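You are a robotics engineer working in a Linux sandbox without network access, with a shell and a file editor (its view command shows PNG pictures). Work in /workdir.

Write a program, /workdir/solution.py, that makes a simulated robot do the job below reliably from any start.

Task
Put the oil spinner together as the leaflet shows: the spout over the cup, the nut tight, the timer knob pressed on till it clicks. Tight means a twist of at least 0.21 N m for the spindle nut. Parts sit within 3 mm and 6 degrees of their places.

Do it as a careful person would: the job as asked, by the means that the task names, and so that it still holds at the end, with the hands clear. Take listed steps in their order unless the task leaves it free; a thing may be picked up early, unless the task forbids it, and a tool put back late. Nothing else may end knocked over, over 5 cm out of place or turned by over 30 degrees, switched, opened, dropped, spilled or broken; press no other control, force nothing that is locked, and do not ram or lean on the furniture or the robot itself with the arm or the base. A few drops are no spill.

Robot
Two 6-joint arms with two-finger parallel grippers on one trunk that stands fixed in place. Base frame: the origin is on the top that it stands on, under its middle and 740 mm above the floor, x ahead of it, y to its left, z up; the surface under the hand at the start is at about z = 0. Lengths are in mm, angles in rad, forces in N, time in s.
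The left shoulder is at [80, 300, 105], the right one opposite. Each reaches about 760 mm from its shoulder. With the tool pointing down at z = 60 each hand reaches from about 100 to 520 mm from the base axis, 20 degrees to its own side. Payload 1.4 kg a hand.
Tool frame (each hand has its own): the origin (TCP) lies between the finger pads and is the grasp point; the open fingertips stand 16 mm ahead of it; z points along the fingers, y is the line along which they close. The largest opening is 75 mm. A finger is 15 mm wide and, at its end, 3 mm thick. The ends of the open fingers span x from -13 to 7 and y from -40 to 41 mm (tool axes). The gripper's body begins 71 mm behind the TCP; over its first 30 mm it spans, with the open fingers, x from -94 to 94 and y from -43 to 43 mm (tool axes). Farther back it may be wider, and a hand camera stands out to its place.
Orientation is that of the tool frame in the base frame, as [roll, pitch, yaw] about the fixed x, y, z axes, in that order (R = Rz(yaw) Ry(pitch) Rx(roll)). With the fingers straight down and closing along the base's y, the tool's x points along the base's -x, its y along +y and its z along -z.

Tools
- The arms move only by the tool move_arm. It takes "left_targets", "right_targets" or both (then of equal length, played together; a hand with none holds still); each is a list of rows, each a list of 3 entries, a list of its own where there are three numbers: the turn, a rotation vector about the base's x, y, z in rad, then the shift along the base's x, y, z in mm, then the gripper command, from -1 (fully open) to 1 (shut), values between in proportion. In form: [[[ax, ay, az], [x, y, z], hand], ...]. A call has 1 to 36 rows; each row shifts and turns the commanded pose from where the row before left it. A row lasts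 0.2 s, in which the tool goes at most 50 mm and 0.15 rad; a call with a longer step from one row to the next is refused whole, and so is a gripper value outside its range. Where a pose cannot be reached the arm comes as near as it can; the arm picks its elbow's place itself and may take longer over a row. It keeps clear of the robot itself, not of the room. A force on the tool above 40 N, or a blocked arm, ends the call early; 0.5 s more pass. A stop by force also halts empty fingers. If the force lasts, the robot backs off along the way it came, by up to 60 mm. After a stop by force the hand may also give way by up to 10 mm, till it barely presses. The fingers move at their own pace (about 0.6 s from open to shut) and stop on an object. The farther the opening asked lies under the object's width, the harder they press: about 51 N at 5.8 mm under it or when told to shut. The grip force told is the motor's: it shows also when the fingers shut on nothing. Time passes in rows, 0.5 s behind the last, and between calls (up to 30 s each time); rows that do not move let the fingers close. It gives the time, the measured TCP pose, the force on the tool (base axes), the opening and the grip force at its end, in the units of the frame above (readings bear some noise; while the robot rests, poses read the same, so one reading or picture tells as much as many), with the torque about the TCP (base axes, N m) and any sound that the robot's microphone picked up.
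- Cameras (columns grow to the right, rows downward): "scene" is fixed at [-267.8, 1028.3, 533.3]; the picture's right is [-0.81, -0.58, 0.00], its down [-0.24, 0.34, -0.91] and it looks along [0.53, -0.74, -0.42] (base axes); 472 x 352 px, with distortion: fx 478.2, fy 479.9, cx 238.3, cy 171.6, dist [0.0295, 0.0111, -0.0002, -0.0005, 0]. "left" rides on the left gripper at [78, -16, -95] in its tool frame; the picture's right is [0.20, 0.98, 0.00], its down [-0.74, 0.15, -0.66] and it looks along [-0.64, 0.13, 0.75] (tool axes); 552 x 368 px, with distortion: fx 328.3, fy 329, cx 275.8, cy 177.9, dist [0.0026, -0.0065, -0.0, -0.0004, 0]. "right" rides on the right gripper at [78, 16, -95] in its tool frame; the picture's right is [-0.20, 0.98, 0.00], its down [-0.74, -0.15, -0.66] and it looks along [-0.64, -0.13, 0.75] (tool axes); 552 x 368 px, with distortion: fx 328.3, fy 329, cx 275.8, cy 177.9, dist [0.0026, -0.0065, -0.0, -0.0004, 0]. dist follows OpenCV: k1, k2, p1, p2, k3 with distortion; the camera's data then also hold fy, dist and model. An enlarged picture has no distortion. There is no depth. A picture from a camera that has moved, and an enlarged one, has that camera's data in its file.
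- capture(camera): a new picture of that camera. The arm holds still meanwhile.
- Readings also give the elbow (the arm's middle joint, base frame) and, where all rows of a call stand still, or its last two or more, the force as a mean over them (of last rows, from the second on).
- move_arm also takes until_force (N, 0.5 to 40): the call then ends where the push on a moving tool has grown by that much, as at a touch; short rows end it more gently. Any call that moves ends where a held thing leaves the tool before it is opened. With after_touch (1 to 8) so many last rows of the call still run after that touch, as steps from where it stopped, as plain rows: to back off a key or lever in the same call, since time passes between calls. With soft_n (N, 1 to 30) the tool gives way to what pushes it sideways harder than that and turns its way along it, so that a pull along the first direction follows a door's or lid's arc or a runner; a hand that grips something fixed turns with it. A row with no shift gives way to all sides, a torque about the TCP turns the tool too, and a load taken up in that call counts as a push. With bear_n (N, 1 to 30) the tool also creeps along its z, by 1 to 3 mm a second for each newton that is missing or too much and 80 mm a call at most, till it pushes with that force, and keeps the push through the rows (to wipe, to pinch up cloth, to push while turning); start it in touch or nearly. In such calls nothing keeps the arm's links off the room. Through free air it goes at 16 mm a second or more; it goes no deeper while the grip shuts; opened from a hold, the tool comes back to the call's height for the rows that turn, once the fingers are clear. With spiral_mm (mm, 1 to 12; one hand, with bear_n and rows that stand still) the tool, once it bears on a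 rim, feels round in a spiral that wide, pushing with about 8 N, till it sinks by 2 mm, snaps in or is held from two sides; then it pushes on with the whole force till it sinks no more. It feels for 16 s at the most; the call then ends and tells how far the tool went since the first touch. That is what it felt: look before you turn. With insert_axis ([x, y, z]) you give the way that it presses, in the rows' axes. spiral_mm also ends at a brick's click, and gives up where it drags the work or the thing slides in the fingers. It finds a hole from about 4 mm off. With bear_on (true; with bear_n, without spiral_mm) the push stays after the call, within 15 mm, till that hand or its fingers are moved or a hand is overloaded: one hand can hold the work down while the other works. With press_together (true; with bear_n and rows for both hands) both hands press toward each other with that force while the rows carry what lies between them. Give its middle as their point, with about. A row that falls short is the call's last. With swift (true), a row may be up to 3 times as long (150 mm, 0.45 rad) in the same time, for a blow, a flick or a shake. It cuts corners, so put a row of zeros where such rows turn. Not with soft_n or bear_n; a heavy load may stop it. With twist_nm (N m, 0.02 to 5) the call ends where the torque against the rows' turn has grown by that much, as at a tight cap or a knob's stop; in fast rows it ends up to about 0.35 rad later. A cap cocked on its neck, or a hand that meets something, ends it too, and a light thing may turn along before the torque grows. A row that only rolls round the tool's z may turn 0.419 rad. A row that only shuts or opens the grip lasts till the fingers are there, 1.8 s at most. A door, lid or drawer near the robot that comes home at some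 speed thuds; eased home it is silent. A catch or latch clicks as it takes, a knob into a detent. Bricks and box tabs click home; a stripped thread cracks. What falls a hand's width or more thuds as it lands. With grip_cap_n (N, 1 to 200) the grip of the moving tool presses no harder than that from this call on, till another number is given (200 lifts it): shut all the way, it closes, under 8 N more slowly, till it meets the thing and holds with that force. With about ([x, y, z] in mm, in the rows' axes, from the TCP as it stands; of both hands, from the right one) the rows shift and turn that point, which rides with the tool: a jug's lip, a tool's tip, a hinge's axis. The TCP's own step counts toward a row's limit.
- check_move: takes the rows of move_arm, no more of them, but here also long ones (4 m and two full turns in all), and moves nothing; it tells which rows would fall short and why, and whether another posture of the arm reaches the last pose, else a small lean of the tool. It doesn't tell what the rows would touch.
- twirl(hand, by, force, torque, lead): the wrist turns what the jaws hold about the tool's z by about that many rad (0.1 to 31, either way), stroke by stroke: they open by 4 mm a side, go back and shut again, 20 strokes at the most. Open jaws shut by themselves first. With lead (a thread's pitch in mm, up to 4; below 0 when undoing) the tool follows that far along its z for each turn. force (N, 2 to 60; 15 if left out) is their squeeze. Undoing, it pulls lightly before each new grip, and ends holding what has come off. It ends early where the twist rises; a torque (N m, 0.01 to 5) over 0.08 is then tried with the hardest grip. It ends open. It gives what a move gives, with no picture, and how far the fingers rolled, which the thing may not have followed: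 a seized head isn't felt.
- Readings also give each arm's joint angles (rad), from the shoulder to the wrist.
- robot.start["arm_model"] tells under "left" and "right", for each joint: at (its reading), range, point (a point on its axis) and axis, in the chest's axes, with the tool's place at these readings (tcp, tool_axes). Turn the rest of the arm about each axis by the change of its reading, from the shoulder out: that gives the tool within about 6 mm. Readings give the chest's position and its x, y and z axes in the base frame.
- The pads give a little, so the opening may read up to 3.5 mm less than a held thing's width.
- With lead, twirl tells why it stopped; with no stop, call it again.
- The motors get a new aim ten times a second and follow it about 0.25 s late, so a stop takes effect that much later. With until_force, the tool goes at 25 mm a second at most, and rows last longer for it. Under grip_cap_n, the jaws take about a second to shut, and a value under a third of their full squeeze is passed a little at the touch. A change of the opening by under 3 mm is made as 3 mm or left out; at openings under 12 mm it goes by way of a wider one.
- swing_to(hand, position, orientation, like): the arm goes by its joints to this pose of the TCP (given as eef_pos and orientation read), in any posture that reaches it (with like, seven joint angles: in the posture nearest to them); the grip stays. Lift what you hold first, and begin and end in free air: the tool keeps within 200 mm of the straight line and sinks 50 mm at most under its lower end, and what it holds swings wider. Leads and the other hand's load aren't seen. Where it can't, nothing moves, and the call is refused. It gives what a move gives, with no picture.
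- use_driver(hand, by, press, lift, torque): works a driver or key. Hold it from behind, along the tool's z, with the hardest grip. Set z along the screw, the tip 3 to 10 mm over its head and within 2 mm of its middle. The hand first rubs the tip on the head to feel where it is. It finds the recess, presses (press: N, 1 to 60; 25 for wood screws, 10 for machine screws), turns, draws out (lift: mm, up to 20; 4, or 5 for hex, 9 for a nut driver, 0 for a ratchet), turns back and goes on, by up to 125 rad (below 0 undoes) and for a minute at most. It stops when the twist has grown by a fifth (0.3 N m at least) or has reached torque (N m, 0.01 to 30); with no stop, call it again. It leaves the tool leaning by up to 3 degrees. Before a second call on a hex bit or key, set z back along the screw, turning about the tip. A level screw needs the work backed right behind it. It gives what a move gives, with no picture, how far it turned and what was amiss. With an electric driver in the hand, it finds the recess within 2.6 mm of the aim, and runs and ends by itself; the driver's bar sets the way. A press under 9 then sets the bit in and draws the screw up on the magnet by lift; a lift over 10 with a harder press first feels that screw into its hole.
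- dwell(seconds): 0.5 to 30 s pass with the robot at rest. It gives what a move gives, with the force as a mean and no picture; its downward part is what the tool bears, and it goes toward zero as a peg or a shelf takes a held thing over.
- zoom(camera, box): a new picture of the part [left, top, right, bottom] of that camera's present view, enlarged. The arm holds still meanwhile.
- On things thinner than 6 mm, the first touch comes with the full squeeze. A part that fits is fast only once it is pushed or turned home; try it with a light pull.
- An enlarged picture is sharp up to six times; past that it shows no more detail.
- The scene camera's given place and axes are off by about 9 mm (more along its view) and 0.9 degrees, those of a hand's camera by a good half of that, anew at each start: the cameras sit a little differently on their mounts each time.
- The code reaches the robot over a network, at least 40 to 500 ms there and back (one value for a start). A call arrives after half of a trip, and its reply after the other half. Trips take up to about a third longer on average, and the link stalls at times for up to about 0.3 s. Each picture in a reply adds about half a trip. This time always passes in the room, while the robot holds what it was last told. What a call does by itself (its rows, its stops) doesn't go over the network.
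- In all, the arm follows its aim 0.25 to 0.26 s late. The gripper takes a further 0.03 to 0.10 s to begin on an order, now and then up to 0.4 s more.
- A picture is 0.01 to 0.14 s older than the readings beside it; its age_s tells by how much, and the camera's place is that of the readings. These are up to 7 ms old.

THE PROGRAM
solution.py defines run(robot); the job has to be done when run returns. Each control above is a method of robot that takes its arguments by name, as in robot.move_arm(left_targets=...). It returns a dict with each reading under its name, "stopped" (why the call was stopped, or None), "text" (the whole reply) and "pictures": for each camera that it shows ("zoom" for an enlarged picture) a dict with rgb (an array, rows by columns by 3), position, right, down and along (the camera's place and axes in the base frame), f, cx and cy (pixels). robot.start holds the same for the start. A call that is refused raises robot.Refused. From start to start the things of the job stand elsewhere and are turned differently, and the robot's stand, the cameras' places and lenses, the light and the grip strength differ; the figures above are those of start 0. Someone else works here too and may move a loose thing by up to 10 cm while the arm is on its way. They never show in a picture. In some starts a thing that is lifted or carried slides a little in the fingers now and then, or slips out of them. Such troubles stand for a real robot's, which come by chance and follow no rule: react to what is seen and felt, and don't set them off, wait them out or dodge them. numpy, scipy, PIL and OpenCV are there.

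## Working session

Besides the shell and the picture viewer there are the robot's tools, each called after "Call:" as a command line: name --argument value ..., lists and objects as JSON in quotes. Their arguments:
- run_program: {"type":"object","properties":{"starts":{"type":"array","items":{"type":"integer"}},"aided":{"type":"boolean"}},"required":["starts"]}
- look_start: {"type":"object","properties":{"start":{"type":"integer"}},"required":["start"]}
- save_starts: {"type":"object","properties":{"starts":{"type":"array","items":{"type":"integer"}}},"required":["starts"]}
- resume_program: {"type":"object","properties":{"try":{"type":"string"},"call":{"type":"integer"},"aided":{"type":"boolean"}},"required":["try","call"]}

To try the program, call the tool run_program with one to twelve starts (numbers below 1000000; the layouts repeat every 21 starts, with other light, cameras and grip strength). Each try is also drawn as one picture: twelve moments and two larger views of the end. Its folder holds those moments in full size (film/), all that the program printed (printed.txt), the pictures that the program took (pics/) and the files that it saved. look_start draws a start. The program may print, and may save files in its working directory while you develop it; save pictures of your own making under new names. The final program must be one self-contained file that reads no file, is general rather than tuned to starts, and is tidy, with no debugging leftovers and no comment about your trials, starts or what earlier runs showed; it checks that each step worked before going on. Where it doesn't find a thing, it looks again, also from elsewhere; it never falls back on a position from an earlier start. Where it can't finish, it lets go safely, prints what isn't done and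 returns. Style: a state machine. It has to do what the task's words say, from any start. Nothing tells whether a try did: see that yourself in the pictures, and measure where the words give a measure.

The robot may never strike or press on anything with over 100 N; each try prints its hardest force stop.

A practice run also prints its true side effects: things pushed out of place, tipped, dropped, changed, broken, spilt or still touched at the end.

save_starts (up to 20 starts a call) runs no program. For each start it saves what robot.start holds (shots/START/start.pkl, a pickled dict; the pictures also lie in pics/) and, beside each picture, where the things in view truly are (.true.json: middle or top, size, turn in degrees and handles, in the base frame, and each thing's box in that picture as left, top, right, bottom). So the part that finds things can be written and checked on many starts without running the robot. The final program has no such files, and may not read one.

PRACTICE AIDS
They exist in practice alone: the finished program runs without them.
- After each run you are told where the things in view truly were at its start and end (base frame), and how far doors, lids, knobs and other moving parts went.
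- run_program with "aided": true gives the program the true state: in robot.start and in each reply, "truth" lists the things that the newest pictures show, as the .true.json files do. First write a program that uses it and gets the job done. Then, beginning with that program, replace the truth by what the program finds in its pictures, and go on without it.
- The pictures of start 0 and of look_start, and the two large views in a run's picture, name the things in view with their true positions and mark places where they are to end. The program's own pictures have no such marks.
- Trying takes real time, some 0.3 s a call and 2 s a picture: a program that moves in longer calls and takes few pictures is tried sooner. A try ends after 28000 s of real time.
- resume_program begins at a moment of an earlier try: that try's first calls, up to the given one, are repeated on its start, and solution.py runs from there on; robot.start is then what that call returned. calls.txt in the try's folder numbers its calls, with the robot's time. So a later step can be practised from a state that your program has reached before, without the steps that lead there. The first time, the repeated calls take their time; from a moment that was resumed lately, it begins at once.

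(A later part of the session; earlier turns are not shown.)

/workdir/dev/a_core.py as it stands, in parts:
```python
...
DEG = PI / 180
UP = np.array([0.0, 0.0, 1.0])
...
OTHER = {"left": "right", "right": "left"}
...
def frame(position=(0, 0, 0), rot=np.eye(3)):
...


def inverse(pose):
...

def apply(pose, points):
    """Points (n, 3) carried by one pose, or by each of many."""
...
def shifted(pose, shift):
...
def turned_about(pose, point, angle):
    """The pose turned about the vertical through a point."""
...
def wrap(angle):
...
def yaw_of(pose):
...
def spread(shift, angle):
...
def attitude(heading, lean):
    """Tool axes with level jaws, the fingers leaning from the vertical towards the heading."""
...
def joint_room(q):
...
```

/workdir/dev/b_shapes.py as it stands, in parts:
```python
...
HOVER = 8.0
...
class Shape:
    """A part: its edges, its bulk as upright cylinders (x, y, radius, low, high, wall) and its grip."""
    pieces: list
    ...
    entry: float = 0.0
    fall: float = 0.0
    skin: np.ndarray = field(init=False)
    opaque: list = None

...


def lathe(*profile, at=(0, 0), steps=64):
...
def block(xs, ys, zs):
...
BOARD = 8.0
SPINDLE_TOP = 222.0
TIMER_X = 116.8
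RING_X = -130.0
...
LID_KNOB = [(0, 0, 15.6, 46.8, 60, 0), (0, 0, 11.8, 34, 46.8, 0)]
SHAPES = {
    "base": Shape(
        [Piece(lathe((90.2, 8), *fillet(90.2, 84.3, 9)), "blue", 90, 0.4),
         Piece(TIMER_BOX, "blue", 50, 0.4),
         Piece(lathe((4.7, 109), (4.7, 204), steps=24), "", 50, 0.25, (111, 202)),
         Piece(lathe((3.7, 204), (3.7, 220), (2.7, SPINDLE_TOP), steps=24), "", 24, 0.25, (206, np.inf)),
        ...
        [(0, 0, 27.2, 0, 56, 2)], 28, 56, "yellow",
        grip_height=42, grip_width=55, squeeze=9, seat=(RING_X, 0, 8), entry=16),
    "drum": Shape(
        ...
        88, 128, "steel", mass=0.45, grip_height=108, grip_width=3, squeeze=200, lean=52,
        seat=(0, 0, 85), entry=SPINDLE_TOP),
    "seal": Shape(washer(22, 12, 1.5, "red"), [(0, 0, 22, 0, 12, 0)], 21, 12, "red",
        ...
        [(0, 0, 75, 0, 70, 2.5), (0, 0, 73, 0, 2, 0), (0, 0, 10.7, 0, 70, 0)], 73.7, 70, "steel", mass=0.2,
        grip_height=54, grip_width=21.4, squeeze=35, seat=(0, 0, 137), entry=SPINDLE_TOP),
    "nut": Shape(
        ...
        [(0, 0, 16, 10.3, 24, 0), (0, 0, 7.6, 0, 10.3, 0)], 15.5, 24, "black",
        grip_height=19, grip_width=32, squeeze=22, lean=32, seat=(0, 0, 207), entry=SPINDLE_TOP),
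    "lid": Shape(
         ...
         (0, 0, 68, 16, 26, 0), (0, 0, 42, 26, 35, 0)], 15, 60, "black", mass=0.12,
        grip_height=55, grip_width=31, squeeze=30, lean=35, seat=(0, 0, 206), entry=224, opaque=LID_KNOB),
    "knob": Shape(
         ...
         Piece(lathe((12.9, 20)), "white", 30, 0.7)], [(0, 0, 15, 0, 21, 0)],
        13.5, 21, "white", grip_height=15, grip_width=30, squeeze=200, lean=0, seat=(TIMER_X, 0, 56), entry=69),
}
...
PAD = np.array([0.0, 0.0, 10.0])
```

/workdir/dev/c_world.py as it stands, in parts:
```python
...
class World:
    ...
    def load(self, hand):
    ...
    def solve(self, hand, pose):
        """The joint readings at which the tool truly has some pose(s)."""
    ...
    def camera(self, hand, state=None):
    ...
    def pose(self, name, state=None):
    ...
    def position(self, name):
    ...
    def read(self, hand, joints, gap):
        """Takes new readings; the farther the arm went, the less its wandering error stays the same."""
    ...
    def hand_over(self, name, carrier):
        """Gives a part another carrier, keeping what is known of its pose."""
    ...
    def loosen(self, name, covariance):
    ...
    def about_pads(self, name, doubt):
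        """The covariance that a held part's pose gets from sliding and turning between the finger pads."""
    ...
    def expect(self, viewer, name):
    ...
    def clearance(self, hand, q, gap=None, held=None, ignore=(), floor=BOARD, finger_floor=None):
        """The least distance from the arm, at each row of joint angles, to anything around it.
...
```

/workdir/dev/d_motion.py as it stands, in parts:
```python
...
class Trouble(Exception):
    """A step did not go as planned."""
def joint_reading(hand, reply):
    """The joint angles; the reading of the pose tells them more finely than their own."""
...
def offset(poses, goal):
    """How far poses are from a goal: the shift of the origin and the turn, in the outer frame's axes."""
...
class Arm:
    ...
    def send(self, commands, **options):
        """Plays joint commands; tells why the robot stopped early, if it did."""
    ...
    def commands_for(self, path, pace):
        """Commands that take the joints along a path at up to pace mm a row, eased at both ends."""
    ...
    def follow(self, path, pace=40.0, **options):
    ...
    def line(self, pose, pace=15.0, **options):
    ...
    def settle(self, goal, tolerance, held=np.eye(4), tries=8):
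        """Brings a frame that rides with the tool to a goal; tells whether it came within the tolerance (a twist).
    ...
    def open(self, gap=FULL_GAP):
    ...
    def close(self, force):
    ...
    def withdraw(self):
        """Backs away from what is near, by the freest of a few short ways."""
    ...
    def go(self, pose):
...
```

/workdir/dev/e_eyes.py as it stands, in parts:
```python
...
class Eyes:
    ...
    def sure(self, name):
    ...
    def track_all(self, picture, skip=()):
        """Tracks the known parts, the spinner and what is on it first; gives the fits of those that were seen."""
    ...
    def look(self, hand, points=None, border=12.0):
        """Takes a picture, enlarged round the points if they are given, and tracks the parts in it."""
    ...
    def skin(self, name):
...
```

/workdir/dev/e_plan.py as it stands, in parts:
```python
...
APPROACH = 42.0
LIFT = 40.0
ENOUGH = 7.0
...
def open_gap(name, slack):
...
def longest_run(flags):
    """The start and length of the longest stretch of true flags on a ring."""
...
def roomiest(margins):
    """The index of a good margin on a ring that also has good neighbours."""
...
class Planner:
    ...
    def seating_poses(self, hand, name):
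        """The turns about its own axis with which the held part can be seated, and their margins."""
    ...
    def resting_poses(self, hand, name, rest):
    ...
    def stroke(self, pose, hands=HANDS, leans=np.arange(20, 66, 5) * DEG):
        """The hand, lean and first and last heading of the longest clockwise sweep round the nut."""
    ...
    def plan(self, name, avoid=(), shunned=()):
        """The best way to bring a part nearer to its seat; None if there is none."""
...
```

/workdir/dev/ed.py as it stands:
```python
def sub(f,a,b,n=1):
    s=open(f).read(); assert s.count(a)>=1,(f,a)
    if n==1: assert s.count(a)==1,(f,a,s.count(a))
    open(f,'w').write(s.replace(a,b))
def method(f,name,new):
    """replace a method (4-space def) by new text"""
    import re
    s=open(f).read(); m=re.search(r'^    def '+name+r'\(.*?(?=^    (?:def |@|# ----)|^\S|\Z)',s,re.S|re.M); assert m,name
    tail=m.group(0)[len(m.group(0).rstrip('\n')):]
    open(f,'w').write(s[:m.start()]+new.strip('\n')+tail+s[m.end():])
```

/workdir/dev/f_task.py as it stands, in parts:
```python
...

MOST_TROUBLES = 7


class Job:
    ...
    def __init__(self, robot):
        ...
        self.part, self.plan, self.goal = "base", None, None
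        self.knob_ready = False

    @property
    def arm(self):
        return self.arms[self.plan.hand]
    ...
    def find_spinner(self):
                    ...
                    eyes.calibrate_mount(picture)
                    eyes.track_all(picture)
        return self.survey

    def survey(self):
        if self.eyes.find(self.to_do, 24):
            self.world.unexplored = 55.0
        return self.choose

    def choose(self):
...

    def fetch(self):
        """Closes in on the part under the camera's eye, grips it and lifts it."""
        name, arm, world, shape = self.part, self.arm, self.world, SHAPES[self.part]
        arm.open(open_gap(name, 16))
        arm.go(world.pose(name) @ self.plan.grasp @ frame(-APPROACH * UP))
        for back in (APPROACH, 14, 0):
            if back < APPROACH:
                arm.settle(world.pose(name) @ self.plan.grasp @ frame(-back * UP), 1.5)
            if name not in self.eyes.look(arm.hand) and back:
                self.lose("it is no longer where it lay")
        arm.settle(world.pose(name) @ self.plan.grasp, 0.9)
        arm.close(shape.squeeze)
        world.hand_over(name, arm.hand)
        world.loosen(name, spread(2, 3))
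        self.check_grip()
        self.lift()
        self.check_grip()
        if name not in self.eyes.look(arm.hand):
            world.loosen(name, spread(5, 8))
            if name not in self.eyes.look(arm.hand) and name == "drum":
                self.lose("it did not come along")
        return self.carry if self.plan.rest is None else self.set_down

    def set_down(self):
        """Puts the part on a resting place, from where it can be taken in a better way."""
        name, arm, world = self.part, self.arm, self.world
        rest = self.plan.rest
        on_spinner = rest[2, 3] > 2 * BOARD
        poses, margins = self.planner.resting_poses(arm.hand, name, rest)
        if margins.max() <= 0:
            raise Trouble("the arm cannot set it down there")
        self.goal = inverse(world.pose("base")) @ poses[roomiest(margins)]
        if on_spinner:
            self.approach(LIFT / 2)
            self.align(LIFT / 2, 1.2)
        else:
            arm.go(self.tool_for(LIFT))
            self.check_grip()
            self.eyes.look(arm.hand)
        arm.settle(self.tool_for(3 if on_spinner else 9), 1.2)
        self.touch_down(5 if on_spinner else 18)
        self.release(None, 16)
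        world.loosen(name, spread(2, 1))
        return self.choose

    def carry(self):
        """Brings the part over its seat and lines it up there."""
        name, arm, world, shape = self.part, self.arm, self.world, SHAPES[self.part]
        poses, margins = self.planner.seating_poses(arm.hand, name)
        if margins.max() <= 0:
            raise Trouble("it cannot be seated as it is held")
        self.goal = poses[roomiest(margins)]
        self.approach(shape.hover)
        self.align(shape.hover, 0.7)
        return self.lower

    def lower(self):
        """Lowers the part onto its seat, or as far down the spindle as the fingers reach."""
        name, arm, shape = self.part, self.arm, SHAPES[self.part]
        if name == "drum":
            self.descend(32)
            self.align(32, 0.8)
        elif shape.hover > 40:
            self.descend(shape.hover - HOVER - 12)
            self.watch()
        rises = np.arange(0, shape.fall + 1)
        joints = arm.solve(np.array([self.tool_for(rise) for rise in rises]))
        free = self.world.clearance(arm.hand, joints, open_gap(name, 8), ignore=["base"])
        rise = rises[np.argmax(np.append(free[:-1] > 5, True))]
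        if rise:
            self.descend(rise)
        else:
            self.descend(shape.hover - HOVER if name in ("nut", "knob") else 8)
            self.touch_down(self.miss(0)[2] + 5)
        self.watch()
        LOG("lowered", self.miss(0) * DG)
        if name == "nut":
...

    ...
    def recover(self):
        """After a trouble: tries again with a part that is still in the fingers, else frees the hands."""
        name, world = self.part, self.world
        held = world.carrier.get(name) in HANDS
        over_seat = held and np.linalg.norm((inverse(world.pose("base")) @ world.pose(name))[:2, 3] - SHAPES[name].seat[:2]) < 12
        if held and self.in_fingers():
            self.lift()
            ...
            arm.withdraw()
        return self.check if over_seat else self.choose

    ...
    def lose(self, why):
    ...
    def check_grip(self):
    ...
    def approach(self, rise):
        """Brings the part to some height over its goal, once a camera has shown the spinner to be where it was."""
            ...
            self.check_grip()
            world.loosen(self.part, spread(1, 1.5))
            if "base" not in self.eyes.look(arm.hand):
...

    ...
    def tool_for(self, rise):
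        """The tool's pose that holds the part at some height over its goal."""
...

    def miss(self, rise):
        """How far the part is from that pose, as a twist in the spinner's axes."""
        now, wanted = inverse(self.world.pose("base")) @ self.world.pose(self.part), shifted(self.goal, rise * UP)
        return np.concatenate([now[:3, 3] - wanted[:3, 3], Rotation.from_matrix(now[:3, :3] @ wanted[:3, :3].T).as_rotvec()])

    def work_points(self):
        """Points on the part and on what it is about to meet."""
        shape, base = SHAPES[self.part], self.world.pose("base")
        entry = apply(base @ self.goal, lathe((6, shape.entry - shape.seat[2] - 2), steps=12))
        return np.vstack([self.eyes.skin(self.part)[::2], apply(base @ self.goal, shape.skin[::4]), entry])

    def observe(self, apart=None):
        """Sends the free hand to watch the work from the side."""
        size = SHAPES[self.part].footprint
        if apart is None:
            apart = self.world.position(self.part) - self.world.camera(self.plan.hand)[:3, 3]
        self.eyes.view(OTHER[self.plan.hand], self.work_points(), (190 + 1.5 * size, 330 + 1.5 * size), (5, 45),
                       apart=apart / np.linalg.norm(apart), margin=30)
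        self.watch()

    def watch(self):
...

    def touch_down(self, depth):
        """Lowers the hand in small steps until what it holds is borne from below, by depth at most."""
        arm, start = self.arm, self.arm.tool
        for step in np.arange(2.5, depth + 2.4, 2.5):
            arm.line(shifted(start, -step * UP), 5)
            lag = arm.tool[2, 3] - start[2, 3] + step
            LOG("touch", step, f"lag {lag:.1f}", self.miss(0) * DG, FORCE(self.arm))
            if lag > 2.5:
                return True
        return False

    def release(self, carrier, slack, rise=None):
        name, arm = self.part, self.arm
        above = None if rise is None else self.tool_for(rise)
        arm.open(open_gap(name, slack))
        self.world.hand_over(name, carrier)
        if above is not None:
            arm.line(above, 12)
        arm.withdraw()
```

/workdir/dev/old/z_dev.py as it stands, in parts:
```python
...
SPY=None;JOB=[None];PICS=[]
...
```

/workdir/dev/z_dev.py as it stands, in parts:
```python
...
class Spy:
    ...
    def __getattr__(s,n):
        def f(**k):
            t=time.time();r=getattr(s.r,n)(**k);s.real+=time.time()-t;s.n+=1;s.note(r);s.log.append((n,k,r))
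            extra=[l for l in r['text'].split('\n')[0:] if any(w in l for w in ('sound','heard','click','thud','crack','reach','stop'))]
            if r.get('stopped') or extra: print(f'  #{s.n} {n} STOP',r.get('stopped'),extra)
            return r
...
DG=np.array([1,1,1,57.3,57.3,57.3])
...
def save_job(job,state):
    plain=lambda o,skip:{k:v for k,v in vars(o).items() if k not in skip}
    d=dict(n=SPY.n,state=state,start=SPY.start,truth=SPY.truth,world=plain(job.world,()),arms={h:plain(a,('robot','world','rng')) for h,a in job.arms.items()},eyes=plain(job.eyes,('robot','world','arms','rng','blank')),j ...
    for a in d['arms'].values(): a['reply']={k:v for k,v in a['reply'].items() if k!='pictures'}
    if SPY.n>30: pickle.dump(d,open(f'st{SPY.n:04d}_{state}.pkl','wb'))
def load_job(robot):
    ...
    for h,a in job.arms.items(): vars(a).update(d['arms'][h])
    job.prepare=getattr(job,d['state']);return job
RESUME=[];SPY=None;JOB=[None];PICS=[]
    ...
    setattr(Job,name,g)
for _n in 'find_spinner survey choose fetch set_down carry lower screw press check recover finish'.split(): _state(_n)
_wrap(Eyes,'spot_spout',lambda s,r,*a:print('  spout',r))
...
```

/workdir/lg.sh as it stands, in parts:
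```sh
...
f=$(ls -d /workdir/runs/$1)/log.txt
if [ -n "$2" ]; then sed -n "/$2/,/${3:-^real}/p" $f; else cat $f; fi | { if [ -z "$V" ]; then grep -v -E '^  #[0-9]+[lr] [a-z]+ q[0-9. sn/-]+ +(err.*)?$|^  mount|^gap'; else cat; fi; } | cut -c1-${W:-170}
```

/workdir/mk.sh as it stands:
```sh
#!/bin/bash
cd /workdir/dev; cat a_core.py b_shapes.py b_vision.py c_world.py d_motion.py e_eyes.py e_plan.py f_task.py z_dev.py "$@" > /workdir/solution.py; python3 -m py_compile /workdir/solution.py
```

```bash
cd /workdir/dev; cp f_task.py old/f_task_013.py; python3 - <<'E'
from ed import *
f='b_shapes.py'
sub(f,'    fall: float = 0.0\n','    fall: float = 0.0\n    play: tuple = (1.2, 2.0, 12.0)\n')
sub(f,'"""A part: its edges, its bulk as upright cylinders (x, y, radius, low, high, wall) and its grip."""','''"""A part: its edges, its bulk as upright cylinders (x, y, radius, low, high, wall), its grip and its seat.

    entry is the height at which it meets the spinner, fall how far it may slide down the spindle
    by itself, and play how well it must line up (mm sideways, degrees of tilt, degrees of turn).
    """''')
sub(f,'seat=(RING_X, 0, 8), entry=16','seat=(RING_X, 0, 8), entry=16, play=(1.0, 2.0, 12.0)')
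sub(f,'seat=(0, 0, 85), entry=SPINDLE_TOP','seat=(0, 0, 85), entry=SPINDLE_TOP, play=(1.3, 0.9, 0.6)')
sub(f,'seat=(0, 0, 137), entry=SPINDLE_TOP','seat=(0, 0, 137), entry=SPINDLE_TOP, play=(0.9, 1.0, 12.0)')
sub(f,'lean=32, seat=(0, 0, 207), entry=SPINDLE_TOP','lean=32, seat=(0, 0, 207), entry=SPINDLE_TOP,\n        play=(0.7, 1.5, 12.0)')
sub(f,'entry=224, opaque=LID_KNOB','entry=214,\n        play=(0.9, 1.0, 12.0), opaque=LID_KNOB')
sub(f,'seat=(TIMER_X, 0, 56), entry=69','seat=(TIMER_X, 0, 56), entry=69,\n        play=(0.6, 1.5, 8.0)')
f='f_task.py'
sub(f,'MOST_TROUBLES = 7\n','MOST_TROUBLES = 7\nDRUM_PAUSE = 32.0\n')
sub(f,'''        self.knob_ready = False

''','''        self.knob_ready = False
        self.onward = self.find_spinner

''')
sub(f,'''                    eyes.track_all(picture)
        return self.survey
''','''                    eyes.track_all(picture)
        self.onward = self.survey
        return self.survey
''')
sub(f,'''            self.world.unexplored = 55.0
''','''            self.world.unexplored = 55.0
        self.onward = self.choose
''')
method(f,'fetch','''
    def fetch(self):
        """Closes in on the part under the camera's eye, grips it and lifts it."""
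        name, arm, world, shape = self.part, self.arm, self.world, SHAPES[self.part]
        arm.open(open_gap(name, 16))
        self.shunned[name].append((arm.hand, self.plan.grasp))
        arm.go(world.pose(name) @ self.plan.grasp @ frame(-APPROACH * UP))
        for back, tolerance in ((14, 3.0), (0, 1.6)):
            if name not in self.eyes.look(arm.hand):
                self.lose("it is no longer where it lay")
            arm.settle(world.pose(name) @ self.plan.grasp @ frame(-back * UP), spread(tolerance, 1.2 * tolerance))
        self.eyes.look(arm.hand)
        arm.settle(world.pose(name) @ self.plan.grasp, spread(1.6, 2.0))
        arm.close(shape.squeeze)
        world.hand_over(name, arm.hand)
        world.loosen(name, world.about_pads(name, spread(2, 3)))
        self.check_grip()
        self.lift()
        self.check_grip()
        if name not in self.eyes.look(arm.hand) and name == "drum":
            self.lose("it did not come along")
        self.shunned[name].pop()
        return self.carry if self.plan.rest is None else self.set_down
''')
method(f,'set_down','''
    def set_down(self):
        """Puts the part on a resting place, from where it can be taken in a better way."""
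        name, arm, world = self.part, self.arm, self.world
        rest = self.plan.rest
        poses, margins = self.planner.resting_poses(arm.hand, name, rest)
        if margins.max() <= 0:
            raise Trouble("the arm cannot set it down there")
        self.goal = inverse(world.pose("base")) @ poses[roomiest(margins)]
        if rest[2, 3] > 2 * BOARD:
            self.approach(LIFT / 3)
            self.align(LIFT / 3, (1.8, 2.0, 12.0))
            self.descend(-2.5)
        else:
            arm.go(self.tool_for(LIFT))
            self.check_grip()
            self.eyes.look(arm.hand)
            self.bring(10, (3.0, 1.5, 5.0))
            self.touch_down(18)
        self.release(None, 16)
        world.loosen(name, np.diag(spread(2, 1) ** 2))
        return self.choose
''')
method(f,'carry','''
    def carry(self):
        """Brings the part over its seat and lines it up there."""
        name, arm, shape = self.part, self.arm, SHAPES[self.part]
        poses, margins = self.planner.seating_poses(arm.hand, name)
        if margins.max() <= 0:
            raise Trouble("it cannot be seated as it is held")
        self.goal = poses[roomiest(margins)]
        if name == "nut" and margins.max() > ENOUGH:
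            first, count = longest_run(margins > ENOUGH)
            self.goal = poses[(first + count - 1 - (count > 3)) % len(poses)]
        self.approach(shape.hover)
        self.align(shape.hover, (3.0, 1.5, 2.0) if name == "drum" else shape.play)
        return {"nut": self.start_nut, "knob": self.press}.get(name, self.lower)
''')
method(f,'lower','''
    def lower(self):
        """Lowers the part onto its seat, or as far down the spindle as the fingers reach."""
        name, arm, shape = self.part, self.arm, SHAPES[self.part]
        if name == "drum":
            arm.line(self.tool_for(DRUM_PAUSE), 14)
            self.observe()
            self.align(DRUM_PAUSE, shape.play)
        elif shape.entry == SPINDLE_TOP:
            self.descend(shape.hover - HOVER - 11)
            self.check_height(shape.hover - HOVER - 11)
        rises = np.arange(0, shape.fall + 1)
        joints = arm.solve(np.array([self.tool_for(rise) for rise in rises]))
        free = self.world.clearance(arm.hand, joints, open_gap(name, 8), ignore=["base"])
        rise = rises[np.argmax(np.append(free[:-1] > 5, True))]
        self.descend(rise or -3)
        self.check_height(rise)
        self.release("base", 8 if shape.fall else 14, min(shape.hover, 60) if name == "drum" else shape.hover)
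        return self.check
''')
method(f,'screw','''
    def start_nut(self):
        return None

    def screw(self):
        return None
''')
sub(f,'''        return self.check if over_seat else self.choose''','''        return self.check if over_seat else self.onward''')
sub(f,'''        name, world = self.part, self.world
        held = world''','''        name, world = self.part, self.world
        for arm in self.arms.values():
            arm.touching = False
        held = world''')
sub(f,'world.loosen(self.part, spread(1, 1.5))','world.loosen(self.part, world.about_pads(self.part, spread(1, 1.5)))')
method(f,'miss','''
    def miss(self, rise):
        """How far the part is from that pose, as a twist in the spinner's axes."""
        return offset(inverse(self.world.pose("base")) @ self.world.pose(self.part), shifted(self.goal, rise * UP))
''')
method(f,'work_points','''
    def work_points(self):
        """Points on the part and on what it is about to meet."""
        shape, base = SHAPES[self.part], self.world.pose("base")
        if self.part == "drum" and self.miss(0)[2] < 2 * DRUM_PAUSE:
            spout = apply(self.world.pose("drum"), block(np.linspace(98, 128, 6), (-7, 7), (3, 15)))
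            return np.vstack([spout, apply(base, block([-100], (-10, 10), np.linspace(88, 103, 4))),
                              apply(base, lathe((95, 70), (95, 125), steps=6))])
        entry = apply(base @ self.goal, lathe((6, shape.entry - shape.seat[2] - 2), steps=12))
        return np.vstack([self.eyes.skin(self.part)[::2], apply(base @ self.goal, shape.skin[::4]), entry])
''')
sub(f,'''        size = SHAPES[self.part].footprint
        if apart is None:''','''        size = min(SHAPES[self.part].footprint, 60)
        if apart is None:''')
sub(f,'''                       apart=apart / np.linalg.norm(apart), margin=30)
        self.watch()
''','''                       apart=apart / np.linalg.norm(apart), margin=30)
        return self.watch()
''')
method(f,'align','''
    def bring(self, rise, play):
        """Puts the held part at some height over its goal, as well as the readings tell."""
        tolerance = spread([play[0], play[0], 2.5], [play[1], play[1], play[2]])
        self.arm.settle(self.world.pose("base") @ shifted(self.goal, rise * UP), tolerance, self.world.poses[self.part])
        return tolerance

    def align(self, rise, play):
        """Corrects the held part's pose until the cameras show it straight over its goal."""
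        world = self.world
        for attempt in range(7):
            tolerance = self.bring(rise, play)
            seen = self.watch()
            self.check_grip()
            if not self.eyes.sure("base"):
                raise Trouble("the spinner is no longer where it stood")
            covariance = world.expect("base", self.part)[1]
            doubt = np.sqrt(np.diag(covariance)) / tolerance
            LOG("align", self.miss(rise) * DG, "doubt", doubt * tolerance * DG, sorted(seen))
            doubt = doubt[[0, 1, 5] if self.part == "drum" else [0, 1]].max()
            if (doubt > 0.7 or self.part not in seen) and attempt in (0, 2, 4):
                self.observe(world.camera(OTHER[self.plan.hand])[:3, 2])
            elif self.part in seen and np.linalg.norm(self.miss(rise) / tolerance) < 1.4 + attempt / 6:
                return
        raise Trouble("it does not line up")
''')
method(f,'descend','''
    def descend(self, rise, pace=8.0):
        """Lowers the hand straight down, which leaves its sideways joints at rest."""
        self.arm.touching = True
        self.arm.line(shifted(self.arm.tool, -self.miss(rise)[2] * UP), pace)
        LOG("descend", rise, self.miss(rise) * DG, FORCE(self.arm))

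    def check_height(self, rise):
        self.watch()
        LOG("height", self.miss(rise) * DG)
        if self.miss(rise)[2] > 5:
            raise Trouble("it does not go down")
''')
method(f,'touch_down','''
    def touch_down(self, depth):
        """Lowers the hand in small steps until what it holds is borne from below, by depth at most."""
        arm, start = self.arm, self.arm.tool
        arm.touching = True
        for step in np.arange(6, depth + 1, 3):
            arm.line(shifted(start, -step * UP), 5)
            lag = arm.tool[2, 3] - start[2, 3] + step
            LOG("touch", step, f"lag {lag:.1f}", self.miss(0) * DG, FORCE(self.arm))
            if lag > 4.5:
                return
''')
method(f,'release','''
    def release(self, carrier, slack, rise=None):
        """Opens the fingers and takes them away, straight up to some height if one is given."""
        name, arm = self.part, self.arm
        lift = 0 if rise is None else -self.miss(rise)[2]
        arm.open(open_gap(name, slack))
        arm.touching = False
        self.world.hand_over(name, carrier)
        if lift:
            arm.line(shifted(arm.tool, lift * UP), 14)
        arm.withdraw()
''')
sub('z_dev.py',"carry lower screw","carry lower start_nut screw")
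sub('z_dev.py',"('robot','rng','world','arms','eyes','planner','plan')","('robot','rng','world','arms','eyes','planner','plan','onward')")
sub('z_dev.py',"job.prepare=getattr","job.onward=job.choose;job.prepare=getattr")
sub('z_dev.py',"if r.get('stopped') or extra:","if r.get('stopped') or extra or k.get('bear_n'):")
sub('z_dev.py',"if any(w in l for w in ('sound','heard','click','thud','crack','reach','stop'))]","if not l.startswith(('left_','right_','time','chest','left joints','right joints','truth')) and n not in('capture','zoom')]")
E
grep -n "left joints allow" -r ../runs/013_start8/log.txt | head -2; python3 - <<'E'
import pickle,collections
D=pickle.load(open('/workdir/runs/013_start8/log.pkl','rb'))
c=collections.Counter(l[:50] for n,k,r in D['log'] for l in r['text'].split('\n') if not l.startswith(('left_','right_','time','chest','left joints','right joints','truth')) and n=='move_arm');print(c.most_common(8))
E
cat > x2.py <<'E'
LIMIT=700
def MAIN(job):
    job.to_do=['knob','nut'];job.knob_ready=True;mode=int(SPY.start['left_eef_pos'][0]*10)%2;print('mode',mode);w=job.world
    def tr(n):
        t=SPY.truth.get(n);return t and (t['centre'],t['yaw'],t['tilt'])
    def press():
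        arm=job.arm;arm.touching=True
        if mode:
            job.descend(SHAPES['knob'].hover-HOVER+1)
            r=job.robot.move_arm(**{arm.hand+'_targets':[[[0,0,0],[0,0,0],1]]*3},bear_n=28,spiral_mm=3,insert_axis=[0,0,-1]);arm.reply=r
            w.read(arm.hand,joint_reading(arm.hand,r),r[arm.hand+'_finger_gap']);arm.command=arm.joints+arm.bias
            print('spiral',r['time'],job.miss(0)*DG,FORCE(arm));job.watch();print(job.miss(0)*DG,tr('knob'))
        else:
            start=arm.tool
            for d in range(12,58,5):
                try: arm.line(shifted(start,-d*UP),5)
                except Trouble as e: print(e);break
                print('push',d,job.miss(0)*DG,FORCE(arm),(arm.command-arm.joints)*1e3)
                if d%10==2: job.watch();print(job.miss(0)*DG,tr('knob'))
                if 'click' in arm.reply['text'] or arm.reply[arm.hand+'_contact_force'][2]>33: break
            job.watch();print(job.miss(0)*DG,tr('knob'));arm.line(arm.tool)
        job.release('base',14,30);arm.measure_friction;job.watch();print('after',job.miss(0)*DG,tr('knob'));job.to_do.remove('knob');return job.choose
    def start_nut():
        arm=job.arm;start=arm.tool;arm.touching=True
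        for d in range(11,30,3):
            arm.line(shifted(start,-d*UP),5);lag=arm.tool[2,3]-start[2,3]+d;print('down',d,f'lag {lag:.1f}',job.miss(0)*DG,FORCE(arm))
            if lag>5: break
        job.watch();print(job.miss(0)*DG,tr('nut'))
        def sweep(angle,dz,**o):
            tool=arm.tool;axis=w.position('base');a=np.linspace(0,angle,14)[1:]
            P=np.array([shifted(turned_about(tool,axis,x),dz*UP*min(1,4*x/angle)) for x in a]);Q=arm.solve(P);ok=(joint_room(Q)>.03);Q=Q[:np.argmin(np.append(ok,False))]
            st=arm.send(arm.commands_for(np.vstack([arm.joints,Q]),40),**o);return st,offset(arm.tool,P[len(Q)-1])*DG,len(Q)
        poses,m=job.planner.seating_poses(arm.hand,'nut');i=np.argmin([abs(wrap(yaw_of(p)-yaw_of(job.goal))) for p in poses]);k=np.argmin(np.append(np.roll(m[::-1],i+1)>5,False));ang=min(k-1,24)*6*DEG;print('first',ang/DEG)
        print(sweep(-ang,-3,twist_nm=.4),FORCE(arm));job.watch();print(job.miss(0)*DG,tr('nut'))
        arm.open(46);w.hand_over('nut','base');arm.touching=False
        hand,lean,a,b=job.planner.stroke(w.pose('nut'),[arm.hand]);print('stroke',lean/DEG,a/DEG,b/DEG);head=np.arctan2(-arm.tool[0,1],arm.tool[1,1])
        for s in range(9):
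            z=w.position('nut')[2];G=lambda h:frame([*w.position('base')[:2],z+19],attitude(h,lean))@frame(-PAD)
            head=np.arctan2(-arm.tool[0,1],arm.tool[1,1]);head=b+wrap(head-b)
            arm.follow(arm.solve(np.array([G(h) for h in np.linspace(head,a,14)[1:]])),45);arm.settle(G(a),spread([1.5,1.5,2],3));t0=SPY.t
            arm.close(22);arm.touching=True;g=arm.gap
            print('S',s,g,sweep(b-a,-1,twist_nm=.4),FORCE(arm));arm.open(46);arm.touching=False
            w.loosen('nut',np.diag(spread([.3,.3,1.5],.5)**2));job.eyes.look(OTHER[arm.hand],job.eyes.skin('nut'),40);print('   ',SPY.t,job.miss(0)[:5]*DG[:5],tr('nut'))
        job.to_do.remove('nut');return None
    job.press=press;job.start_nut=start_nut;job.run()
E
sed -i "s/if SPY.n>30: pickle.dump/if SPY.n>30 and not vars(job).get('press'): pickle.dump/" z_dev.py; cd ..; ./mk.sh x2.py
```

```text
[('left hand out of reach, approached as far as the a', 8)]
```

Call:
run_program --starts '[0,2,18,15]' --aided true

```text
start 0: the program ran to its end; ended at 352 s after 195 calls; force stops 0; side effects: none; picture: runs/016_start0/film.png
truly, at the start (base frame, mm): spinner motor base middle [305.0, 169.0, 111.0], turned 4.0 degrees; steel drum middle [441.0, 545.0, 72.0], turned 77.0 degrees; perforated basket middle [278.0, -90.0, 43.0], turned -90.0 degrees; rubber seal middle [236.0, 507.0, 14.0], turned -103.0 degrees; brass hub middle [166.0, 448.0, 12.0], turned -12.0 degrees; oil cup middle [283.0, 607.0, 36.0], turned 72.0 degrees; clear lid middle [518.0, -175.0, 38.0], turned 60.0 degrees; spindle nut middle [110.0, -65.0, 12.0], turned 103.0 degrees; timer knob middle [82.0, 470.0, 11.0], turned 141.0 degrees; basket board middle [370.0, -140.0, 4.0], turned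 -90.0 degrees; drum board middle [358.0, 507.0, 4.0], turned -90.0 degrees; leaflet middle [645.0, 180.0, 133.0], turned -90.0 degrees
truly, at the end (base frame, mm): spinner motor base middle [305.0, 169.0, 111.0], turned 4.0 degrees; steel drum middle [441.0, 545.0, 72.0], turned 77.0 degrees; perforated basket middle [278.0, -90.0, 43.0], turned -90.0 degrees; rubber seal middle [236.0, 507.0, 14.0], turned -103.0 degrees; brass hub middle [166.0, 448.0, 12.0], turned -12.0 degrees; oil cup middle [283.0, 607.0, 36.0], turned 72.0 degrees; clear lid middle [518.0, -175.0, 38.0], turned 60.0 degrees; spindle nut middle [312.0, 170.0, 222.0], turned -78.0 degrees; timer knob middle [429.0, 178.0, 71.0], turned 86.0 degrees
real 486s (robot 473) cpu 14 calls 195 pics 69
left to do [] {}

start 2: the program ran to its end; ended at 513 s after 302 calls; force stops 0; side effects: none; picture: runs/016_start2/film.png
truly, at the start (base frame, mm): spinner motor base middle [291.0, 181.0, 111.0], turned -169.0 degrees; steel drum middle [440.0, 489.0, 72.0], turned -90.0 degrees; perforated basket middle [233.0, -137.0, 43.0], turned 143.0 degrees; brass hub middle [254.0, 492.0, 16.0], turned 89.0 degrees; oil cup middle [239.0, 607.0, 36.0], turned -59.0 degrees; clear lid middle [492.0, -259.0, 38.0], turned -162.0 degrees; spindle nut middle [208.0, -273.0, 20.0], turned 0.0 degrees; timer knob middle [170.0, 481.0, 11.0], turned 89.0 degrees; basket board middle [373.0, -184.0, 4.0], turned -91.0 degrees; drum board middle [370.0, 500.0, 4.0], turned -90.0 degrees; leaflet middle [645.0, 180.0, 133.0], turned -90.0 degrees; bamboo cane middle [455.0, -224.0, -310.0], turned 0.0 degrees; bamboo cane middle [455.0, -190.0, -310.0], turned 0.0 degrees
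truly, at the end (base frame, mm): spinner motor base middle [291.0, 181.0, 111.0], turned -169.0 degrees; steel drum middle [364.0, 489.0, 72.0], turned -88.0 degrees; perforated basket middle [241.0, -130.0, 43.0], turned 144.0 degrees; brass hub middle [251.0, 492.0, 16.0], turned 89.0 degrees; oil cup middle [239.0, 607.0, 36.0], turned -59.0 degrees; clear lid middle [492.0, -259.0, 38.0], turned -162.0 degrees; spindle nut middle [264.0, 152.0, 97.0], turned -49.0 degrees; timer knob middle [169.0, 158.0, 72.0], turned 108.0 degrees
real 655s (robot 637) cpu 20 calls 302 pics 77
left to do [] {'knob': 1}

start 18: the program ran to its end; ended at 169 s after 93 calls; force stops 0; side effects: none; picture: runs/016_start18/film.png
truly, at the start (base frame, mm): spinner motor base middle [337.0, -43.0, 111.0], turned 172.0 degrees; steel drum middle [440.0, 289.0, 72.0], turned -90.0 degrees; perforated basket middle [262.0, -272.0, 43.0], turned -99.0 degrees; rubber seal middle [205.0, 309.0, 14.0], turned -56.0 degrees; brass hub middle [205.0, 167.0, 15.0], turned 168.0 degrees; clear lid middle [435.0, -361.0, 38.0], turned -12.0 degrees; timer knob middle [135.0, 205.0, 11.0], turned 141.0 degrees; basket board middle [345.0, -335.0, 4.0], turned -99.0 degrees; drum board middle [370.0, 300.0, 4.0], turned -90.0 degrees; leaflet middle [645.0, -20.0, 133.0], turned -90.0 degrees; orange t-shirt middle [206.0, 568.0, 34.0], its own corners (two of the hem, then the upper outer ends) [[250.0, 554.0, 1.0], [194.0, 551.0, 2.0], [102.0, 546.0, 1.0], [254.0, 619.0, 1.0]], the middle of its top edge [169.0, 572.0, 55.0], 19% lying open; folded blue t-shirt middle [600.0, 605.0, 31.0], turned -89.0 degrees
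truly, at the end (base frame, mm): spinner motor base middle [337.0, -43.0, 111.0], turned 172.0 degrees; steel drum middle [440.0, 289.0, 72.0], turned -90.0 degrees; perforated basket middle [262.0, -272.0, 43.0], turned -99.0 degrees; rubber seal middle [205.0, 309.0, 14.0], turned -56.0 degrees; brass hub middle [205.0, 167.0, 15.0], turned 168.0 degrees; oil cup middle [241.0, 424.0, 36.0], turned -154.0 degrees; clear lid middle [435.0, -361.0, 38.0], turned -12.0 degrees; timer knob middle [214.0, -26.0, 72.0], turned -16.0 degrees; basket board middle [345.0, -335.0, 4.0], turned -99.0 degrees; drum board middle [370.0, 300.0, 4.0], turned -90.0 degrees; orange t-shirt middle [206.0, 568.0, 34.0], its own corners (two of the hem, then the upper outer ends) [[250.0, 554.0, 1.0], [194.0, 551.0, 2.0], [102.0, 546.0, 1.0], [254.0, 619.0, 1.0]], the middle of its top edge [169.0, 572.0, 55.0], 19% lying open; leaflet middle [645.0, -20.0, 133.0], turned -90.0 degrees
real 196s (robot 187) cpu 10 calls 93 pics 29
left to do ['knob', 'nut'] {'knob': 7}

start 15: the program ran to its end; ended at 196 s after 105 calls; force stops 0; side effects: none; picture: runs/016_start15/film.png
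truly, at the start (base frame, mm): spinner motor base middle [322.0, 124.0, 111.0], turned 0.0 degrees; steel drum middle [484.0, 403.0, 72.0], turned 175.0 degrees; perforated basket middle [205.0, -183.0, 43.0], turned 171.0 degrees; rubber seal middle [309.0, 280.0, 14.0], turned 83.0 degrees; brass hub middle [142.0, 451.0, 8.0], turned -151.0 degrees; oil cup middle [322.0, 508.0, 36.0], turned -94.0 degrees; clear lid middle [520.0, -335.0, 38.0], turned -167.0 degrees; spindle nut middle [195.0, -330.0, 20.0], turned 44.0 degrees; timer knob middle [224.0, 375.0, 19.0], turned 52.0 degrees; basket board middle [348.0, -277.0, 4.0], turned -94.0 degrees; orange t-shirt middle [206.0, 668.0, 34.0], its own corners (two of the hem, then the upper outer ends) [[250.0, 654.0, 1.0], [194.0, 651.0, 2.0], [102.0, 646.0, 1.0], [254.0, 719.0, 1.0]], the middle of its top edge [169.0, 672.0, 55.0], 19% lying open; drum board middle [370.0, 400.0, 4.0], turned -90.0 degrees; white cloth middle [251.0, 879.0, 48.0], its own corners [[290.0, 875.0, 31.0], [333.0, 955.0, 31.0], [143.0, 895.0, 31.0], [211.0, 790.0, 31.0]], 30% lying open; slatted board middle [190.0, 920.0, 15.0], turned -90.0 degrees; teal towel middle [96.0, 937.0, 51.0], its own corners [[46.0, 831.0, 46.0], [37.0, 909.0, 31.0], [82.0, 1061.0, 45.0], [203.0, 869.0, 34.0]], 27% lying open; folded blue t-shirt middle [600.0, 705.0, 31.0], turned -89.0 degrees
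truly, at the end (base frame, mm): spinner motor base middle [322.0, 124.0, 111.0], turned 0.0 degrees; steel drum middle [560.0, 382.0, 70.0], turned -157.0 degrees; perforated basket middle [209.0, -173.0, 43.0], turned 169.0 degrees; rubber seal middle [309.0, 280.0, 14.0], turned 83.0 degrees; brass hub middle [143.0, 452.0, 8.0], turned -151.0 degrees; oil cup middle [322.0, 508.0, 36.0], turned -94.0 degrees; clear lid middle [520.0, -335.0, 38.0], turned -167.0 degrees; spindle nut middle [195.0, -330.0, 20.0], turned 44.0 degrees; timer knob middle [447.0, 124.0, 72.0], turned 9.0 degrees
real 212s (robot 203) cpu 10 calls 105 pics 35
left to do ['nut'] {'nut': 7}
```

```bash
cd /workdir; sed -i "s/|^  mount|/|^  mount|^  settle|/" lg.sh; ./lg.sh 016_start0 "== choose"; ./lg.sh 016_start18 "== choose"
```

```text
== choose base #40 t97
== fetch knob #43 t107 left lean -25 m5 rest None
  #51l knob q0.39 s0 n82 3/6 REJ 
  #54l knob q0.33 s0 n71 2/4 REJ 
== carry knob #54 t119
align [ 0.8  1.3 -2.9  0.2 -0.5 -0.9] doubt [0.2 0.3 0.3 0.5 0.5 5.4] ['base', 'knob']
align [-0.2 -0.6 -1.1  0.1  1.9  2.5] doubt [0.2 0.3 0.2 0.4 0.5 5.1] ['base', 'knob']
align [-0.2 -0.1 -0.2 -0.2  0.2 -0.4] doubt [0.2 0.3 0.2 0.4 0.4 4.7] ['base', 'knob']
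push 12 [ 2.  -0.9 11.2 -0.4 -0.6 -0.4] F[ 0.9 -0.3  2.1] T[2. 2. 0.] [-0.6  2.5 10.8 -6.2 -2.4  0.3]
[ 1.7 -0.5 11.5 -0.1 -0.6 -0.5] ([430.0, 178.0, 79.0], 84.0, 0)
push 17 [ 1.3  0.1  7.4 -0.2 -0.7 -0.5] F[1.  0.6 0.5] T[ 5. -2. -3.] [-3.2  6.7  9.7 -9.4 -3.3  2.3]
push 22 [ 1.6  0.1  4.3 -0.2 -0.8 -0.4] F[1.2 0.6 2.4] T[ 6.  4. -1.] [ -2.1  10.2  12.1 -12.5  -3.1  10.7]
[ 1.3 -0.3  4.1 -0.  -0.6 -0.8] ([430.0, 178.0, 72.0], 84.0, 1)
push 27 [ 0.9 -1.3  3.7 -0.7 -0.4 -0.6] F[1.9 1.7 6.4] T[13.  9. -4.] [ -3.9  10.2  23.8 -29.5   8.1   1.1]
push 32 [ 0.7 -1.5  3.2 -1.1 -0.6 -0.5] F[1.6 3.3 8.7] T[15. 10. -1.] [-11.2  17.7  27.8 -38.3  28.4   1.4]
[ 1.3 -0.8  3.6 -1.  -0.6 -0.7] ([429.0, 178.0, 72.0], 85.0, 2)
push 37 [ 1.1 -0.9  3.1 -1.3 -1.  -0.3] F[-0.3  3.6  9.7] T[ 9.  2. -2.] [-15.4  30.4  26.4 -40.9  34.4  10.9]
push 42 [ 1.1 -0.8  2.7 -2.  -0.8 -0.1] F[ 0.6  5.1 12. ] T[16.  9.  1.] [-20.6  33.6  34.7 -54.9  46.4   2.7]
[ 1.4 -0.8  3.3 -1.9 -0.8 -0.3] ([429.0, 178.0, 72.0], 86.0, 3)
push 47 [ 1.3 -0.9  2.8 -2.1 -1.1 -0.2] F[ 0.6  5.1 12.7] T[11.  7.  0.] [-22.4  42.8  39.6 -64.1  50.9  -0. ]
  #93 move_arm STOP None ['heard: snap']
push 52 [ 1.4 -0.4  1.9 -2.2 -1.1 -0.2] F[ 0.7  6.3 15.3] T[25. 39. -1.] [-24.1  48.4  47.4 -77.   52.1   0.7]
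[ 1.3 -0.3  2.2 -2.1 -1.  -0.4] ([429.0, 179.0, 71.0], 86.0, 2)
push 57 [ 1.1 -0.4  1.5 -2.4 -1.   0. ] F[-0.4  5.4 15.5] T[21. 32. -3.] [-26.9  57.6  49.4 -86.7  59.   -4.5]
[ 1.3 -0.4  2.2 -2.3 -1.  -0.3] ([429.0, 178.0, 71.0], 86.0, 2)
  #103r knob q0.59 s42 n84 6/6 REJ 
after [ 1.4 -0.6  5.4 -2.6 -1.1 -0.4] ([429.0, 178.0, 71.0], 86.0, 0)
== choose knob #104 t173
== fetch nut #108 t183 left lean 30 m14 rest None
== carry nut #121 t200
align [ 1.   0.6  0.7  0.2 -0.3 -1.3] doubt [0.2 0.2 0.2 0.3 0.4 5.5] ['base', 'knob', 'nut']
align [ 0.7 -0.4  0.8 -0.3 -0.2 -0. ] doubt [0.2 0.2 0.2 0.3 0.3 4.9] ['base', 'knob', 'nut']
down 11 lag -0.9 [ 0.4 -0.5 11.9 -0.2 -0.1 -0.1] F[ 1.1 -0.8  2.1] T[2. 3. 1.]
down 14 lag -0.2 [ 0.2 -0.5  9.6 -0.2 -0.1 -0.1] F[ 1.1 -1.   2.2] T[3. 2. 0.]
down 17 lag 0.2 [-0.2  0.4  7.  -0.1 -0.1  0. ] F[ 1.5 -0.6  1.6] T[-2. 10. -2.]
down 20 lag 3.0 [-0.3  0.   6.8 -0.4 -0.4 -0. ] F[0.7 0.  3.1] T[ 0. 10.  0.]
down 23 lag 5.5 [-0.   0.   6.4 -0.7 -0.8 -0.1] F[-1.2  0.   6.9] T[-4. 13.  5.]
[ 0.2  0.1  6.6 -0.4 -0.7 -0.1] ([312.0, 169.0, 226.0], -140.0, 0)
first 59.99999999999999
(None, array([ 0.1,  2.1,  1.4, -0. , -0.1,  1.3]), 13) F[ 0.1 -0.4 -1.1] T[-2. 31.  8.]
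[  0.1  -0.    6.5  -0.7  -0.8 -59.5] ([311.0, 169.0, 226.0], 160.0, 0)
stroke 45.0 23.999999999999996 -84.0
S 0 30.2 (None, array([ 1.7,  1.1, -0.4,  0.1,  0.3,  1.3]), 13) F[ 0.  -1.7 -0.8] T[ 3. 16.  9.]
    242.4 [ 0.1 -0.9  6.1 -0.7 -0.7] ([312.0, 169.0, 225.0], 53.0, 0)
S 1 31.1 (None, array([ 1.7,  1.2, -0.2,  0.4,  0.3,  1. ]), 13) F[-1.  -0.7 -0.1] T[ 4. 18.  5.]
    254.4 [ 0.1 -0.9  5.7 -0.5 -0.4] ([312.0, 169.0, 225.0], -54.0, 0)
S 2 30.2 (None, array([ 1.9,  1.3,  0.1, -0.1,  0.3,  1.2]), 13) F[ 0.2 -0.8 -0.6] T[ 2. 28. 10.]
    266.4 [ 0.1 -0.7  5.5 -0.4 -0.2] ([312.0, 169.0, 225.0], -159.0, 0)
S 3 31.1 (None, array([ 1.5,  1.1, -0.1,  0.1,  0.3,  1.3]), 13) F[-0.9 -0.3  0.1] T[ 4. 28.  6.]
    277.9 [ 0.1 -0.6  5.1 -0.3 -0.1] ([312.0, 169.0, 224.0], 94.0, 0)
S 4 30.7 (None, array([ 1.5,  1.1, -0.4,  0.6,  0.1,  1. ]), 13) F[-0.3  0.   1.1] T[ 2. 16.  9.]
    290.5 [ 0.1 -0.5  4.8 -0.3 -0. ] ([312.0, 169.0, 224.0], -12.0, 0)
S 5 30.9 (None, array([ 1.3,  1.8, -0.2,  0.5,  0.8,  1.2]), 13) F[-1.3 -1.2 -0.2] T[ 4. 27.  4.]
    302.2 [ 0.2 -0.5  4.1 -0.3 -0. ] ([312.0, 169.0, 224.0], -119.0, 0)
S 6 30.9 (None, array([1.7, 1.5, 0.2, 0.4, 0. , 1.1]), 13) F[-0.8 -0.6 -0.5] T[ 4. 17.  8.]
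    313.8 [ 0.1 -0.4  3.7 -0.4 -0. ] ([312.0, 170.0, 223.0], 136.0, 0)
S 7 30.9 (None, array([1.4, 1.3, 0. , 0.5, 0.3, 1.1]), 13) F[-0.2 -0.7  0.6] T[ 4. 29.  3.]
    325.7 [ 0.1 -0.3  3.1 -0.3 -0. ] ([312.0, 170.0, 223.0], 28.0, 0)
S 8 30.9 (None, array([ 1.6,  1.4,  0.1,  0.3, -0. ,  0.9]), 13) F[-0.4 -0.7  0.9] T[ 0. 18.  6.]
    338.1 [ 0.1 -0.1  2.6 -0.3 -0.1] ([312.0, 170.0, 222.0], -78.0, 0)
== finish nut #190 t338
The oil spinner is put together.
real 486s (robot 473) cpu 14 calls 195 pics 69
== choose base #35 t91
  #36 move_arm STOP None ['head pan, tilt: [-0.009, 0.941]']
  #37 move_arm STOP None ['head pan, tilt: [-0.009, 0.941]']
== fetch knob #38 t101 right lean -30 m8 rest None
  #39 move_arm STOP None ['head pan, tilt: [-0.009, 0.941]']
  #40 move_arm STOP None ['head pan, tilt: [-0.009, 0.941]']
  #42 move_arm STOP None ['head pan, tilt: [-0.009, 0.941]']
  #43 move_arm STOP None ['head pan, tilt: [-0.009, 0.941]']
  #45 move_arm STOP None ['head pan, tilt: [-0.009, 0.941]']
  #46 move_arm STOP None ['head pan, tilt: [-0.009, 0.941]']
  #47 move_arm STOP None ['head pan, tilt: [-0.009, 0.941]']
  #49 move_arm STOP None ['head pan, tilt: [-0.009, 0.941]']
  #50 move_arm STOP None ['head pan, tilt: [-0.009, 0.941]']
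  #51 move_arm STOP None ['head pan, tilt: [-0.009, 0.941]']
  #52 move_arm STOP None ['head pan, tilt: [-0.009, 0.941]']
== carry knob #53 t117
  #54 move_arm STOP None ['head pan, tilt: [-0.009, 0.941]']
  #55 move_arm STOP None ['head pan, tilt: [-0.009, 0.941]']
  #57 move_arm STOP None ['head pan, tilt: [-0.009, 0.941]']
  #59 move_arm STOP None ['head pan, tilt: [-0.009, 0.941]']
  #60l base q0.28 s3 n48 1/1/-/-/3/8 REJ 
  #60l nut q0.27 s3 n24 2/3/4 REJ 
  #60l knob q0.37 s4 n45 4/0 REJ 
  #62 move_arm STOP None ['head pan, tilt: [-0.009, 0.941]']
  #63 move_arm STOP None ['head pan, tilt: [-0.009, 0.941]']
  #64 move_arm STOP None ['head pan, tilt: [-0.009, 0.941]']
  #65 move_arm STOP None ['head pan, tilt: [-0.009, 0.941]']
  #66 move_arm STOP None ['head pan, tilt: [-0.009, 0.941]']
  #67l base q0.23 s2 n48 1/0/-/-/-/8 REJ 
  #67l nut q0.17 s2 n31 1/1/4 REJ 
  #67l knob q0.36 s1 n33 4/1 REJ 
align [ 1.3 -0.7 -1.5  0.9  1.5  2.1] doubt [0.3 0.3 1.2 1.  1.1 5.6] ['base', 'knob']
  #69 move_arm STOP None ['head pan, tilt: [-0.009, 0.941]']
  #70 move_arm STOP None ['head pan, tilt: [-0.009, 0.941]']
  #71 move_arm STOP None ['head pan, tilt: [-0.009, 0.941]']
  #72 move_arm STOP None ['head pan, tilt: [-0.009, 0.941]']
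  #73l base q0.23 s2 n49 1/1/-/-/-/8 REJ 
  #73l nut q0.23 s1 n31 2/2/5 REJ 
align [ 1.2  0.1  5.7 -2.7  3.3 -0.1] doubt [0.4 0.4 1.4 0.9 1.3 8. ] ['base', 'knob']
  #75 move_arm STOP None ['head pan, tilt: [-0.009, 0.941]']
  #76 move_arm STOP None ['head pan, tilt: [-0.009, 0.941]']
  #77 move_arm STOP None ['head pan, tilt: [-0.009, 0.941]']
  #78l base q0.08 s0 n44 1/0/-/-/-/2 REJ 
  #78l nut q0.19 s5 n29 0/0/6 REJ 
align [ 0.4 -0.8  2.8 -9.   5.1 -5.3] doubt [0.3 0.4 1.1 1.4 1.3 8.2] ['base', 'knob']
  #80 move_arm STOP None ['head pan, tilt: [-0.009, 0.941]']
  #81 move_arm STOP None ['head pan, tilt: [-0.009, 0.941]']
  #82 move_arm STOP None ['head pan, tilt: [-0.009, 0.941]']
  #83 move_arm STOP None ['head pan, tilt: [-0.009, 0.941]']
  #84 move_arm STOP None ['head pan, tilt: [-0.009, 0.941]']
  #85 move_arm STOP None ['head pan, tilt: [-0.009, 0.941]']
  #86 move_arm STOP None ['head pan, tilt: [-0.009, 0.941]']
  #87 move_arm STOP None ['head pan, tilt: [-0.009, 0.941]']
  #88 move_arm STOP None ['head pan, tilt: [-0.009, 0.941]']
  #89l base q0.04 s0 n40 0/0/-/-/-/1 REJ 
  #89l nut q0.17 s3 n28 1/1/5 REJ 
  #90r knob q0.42 s7 n54 5/3 REJ 
align [ 1.2  9.   0.4 -9.   3.9 -1.6] doubt [ 1.7  3.8  1.1  1.9  2.6 10.7] ['base', 'knob']
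knob: the right arm cannot reach there
== recover knob #90 t160
== carry knob #90 t160
knob: it cannot be seated as it is held
== recover knob #90 t160
== carry knob #90 t160
knob: it cannot be seated as it is held
== recover knob #90 t160
== set_down knob #90 t160
knob: the arm cannot set it down there
== recover knob #90 t160
== set_down knob #90 t160
knob: the arm cannot set it down there
== recover knob #90 t160
== set_down knob #90 t160
knob: the arm cannot set it down there
== recover knob #90 t160
== set_down knob #90 t160
knob: the arm cannot set it down there
== finish knob #90 t160
  #91 move_arm STOP None ['head pan, tilt: [-0.009, 0.941]']
  #92 move_arm STOP None ['head pan, tilt: [-0.009, 0.941]']
  #93 move_arm STOP None ['head pan, tilt: [-0.009, 0.941]']
the right arm finds no way back
Not done: knob, nut
real 196s (robot 187) cpu 10 calls 93 pics 29
```

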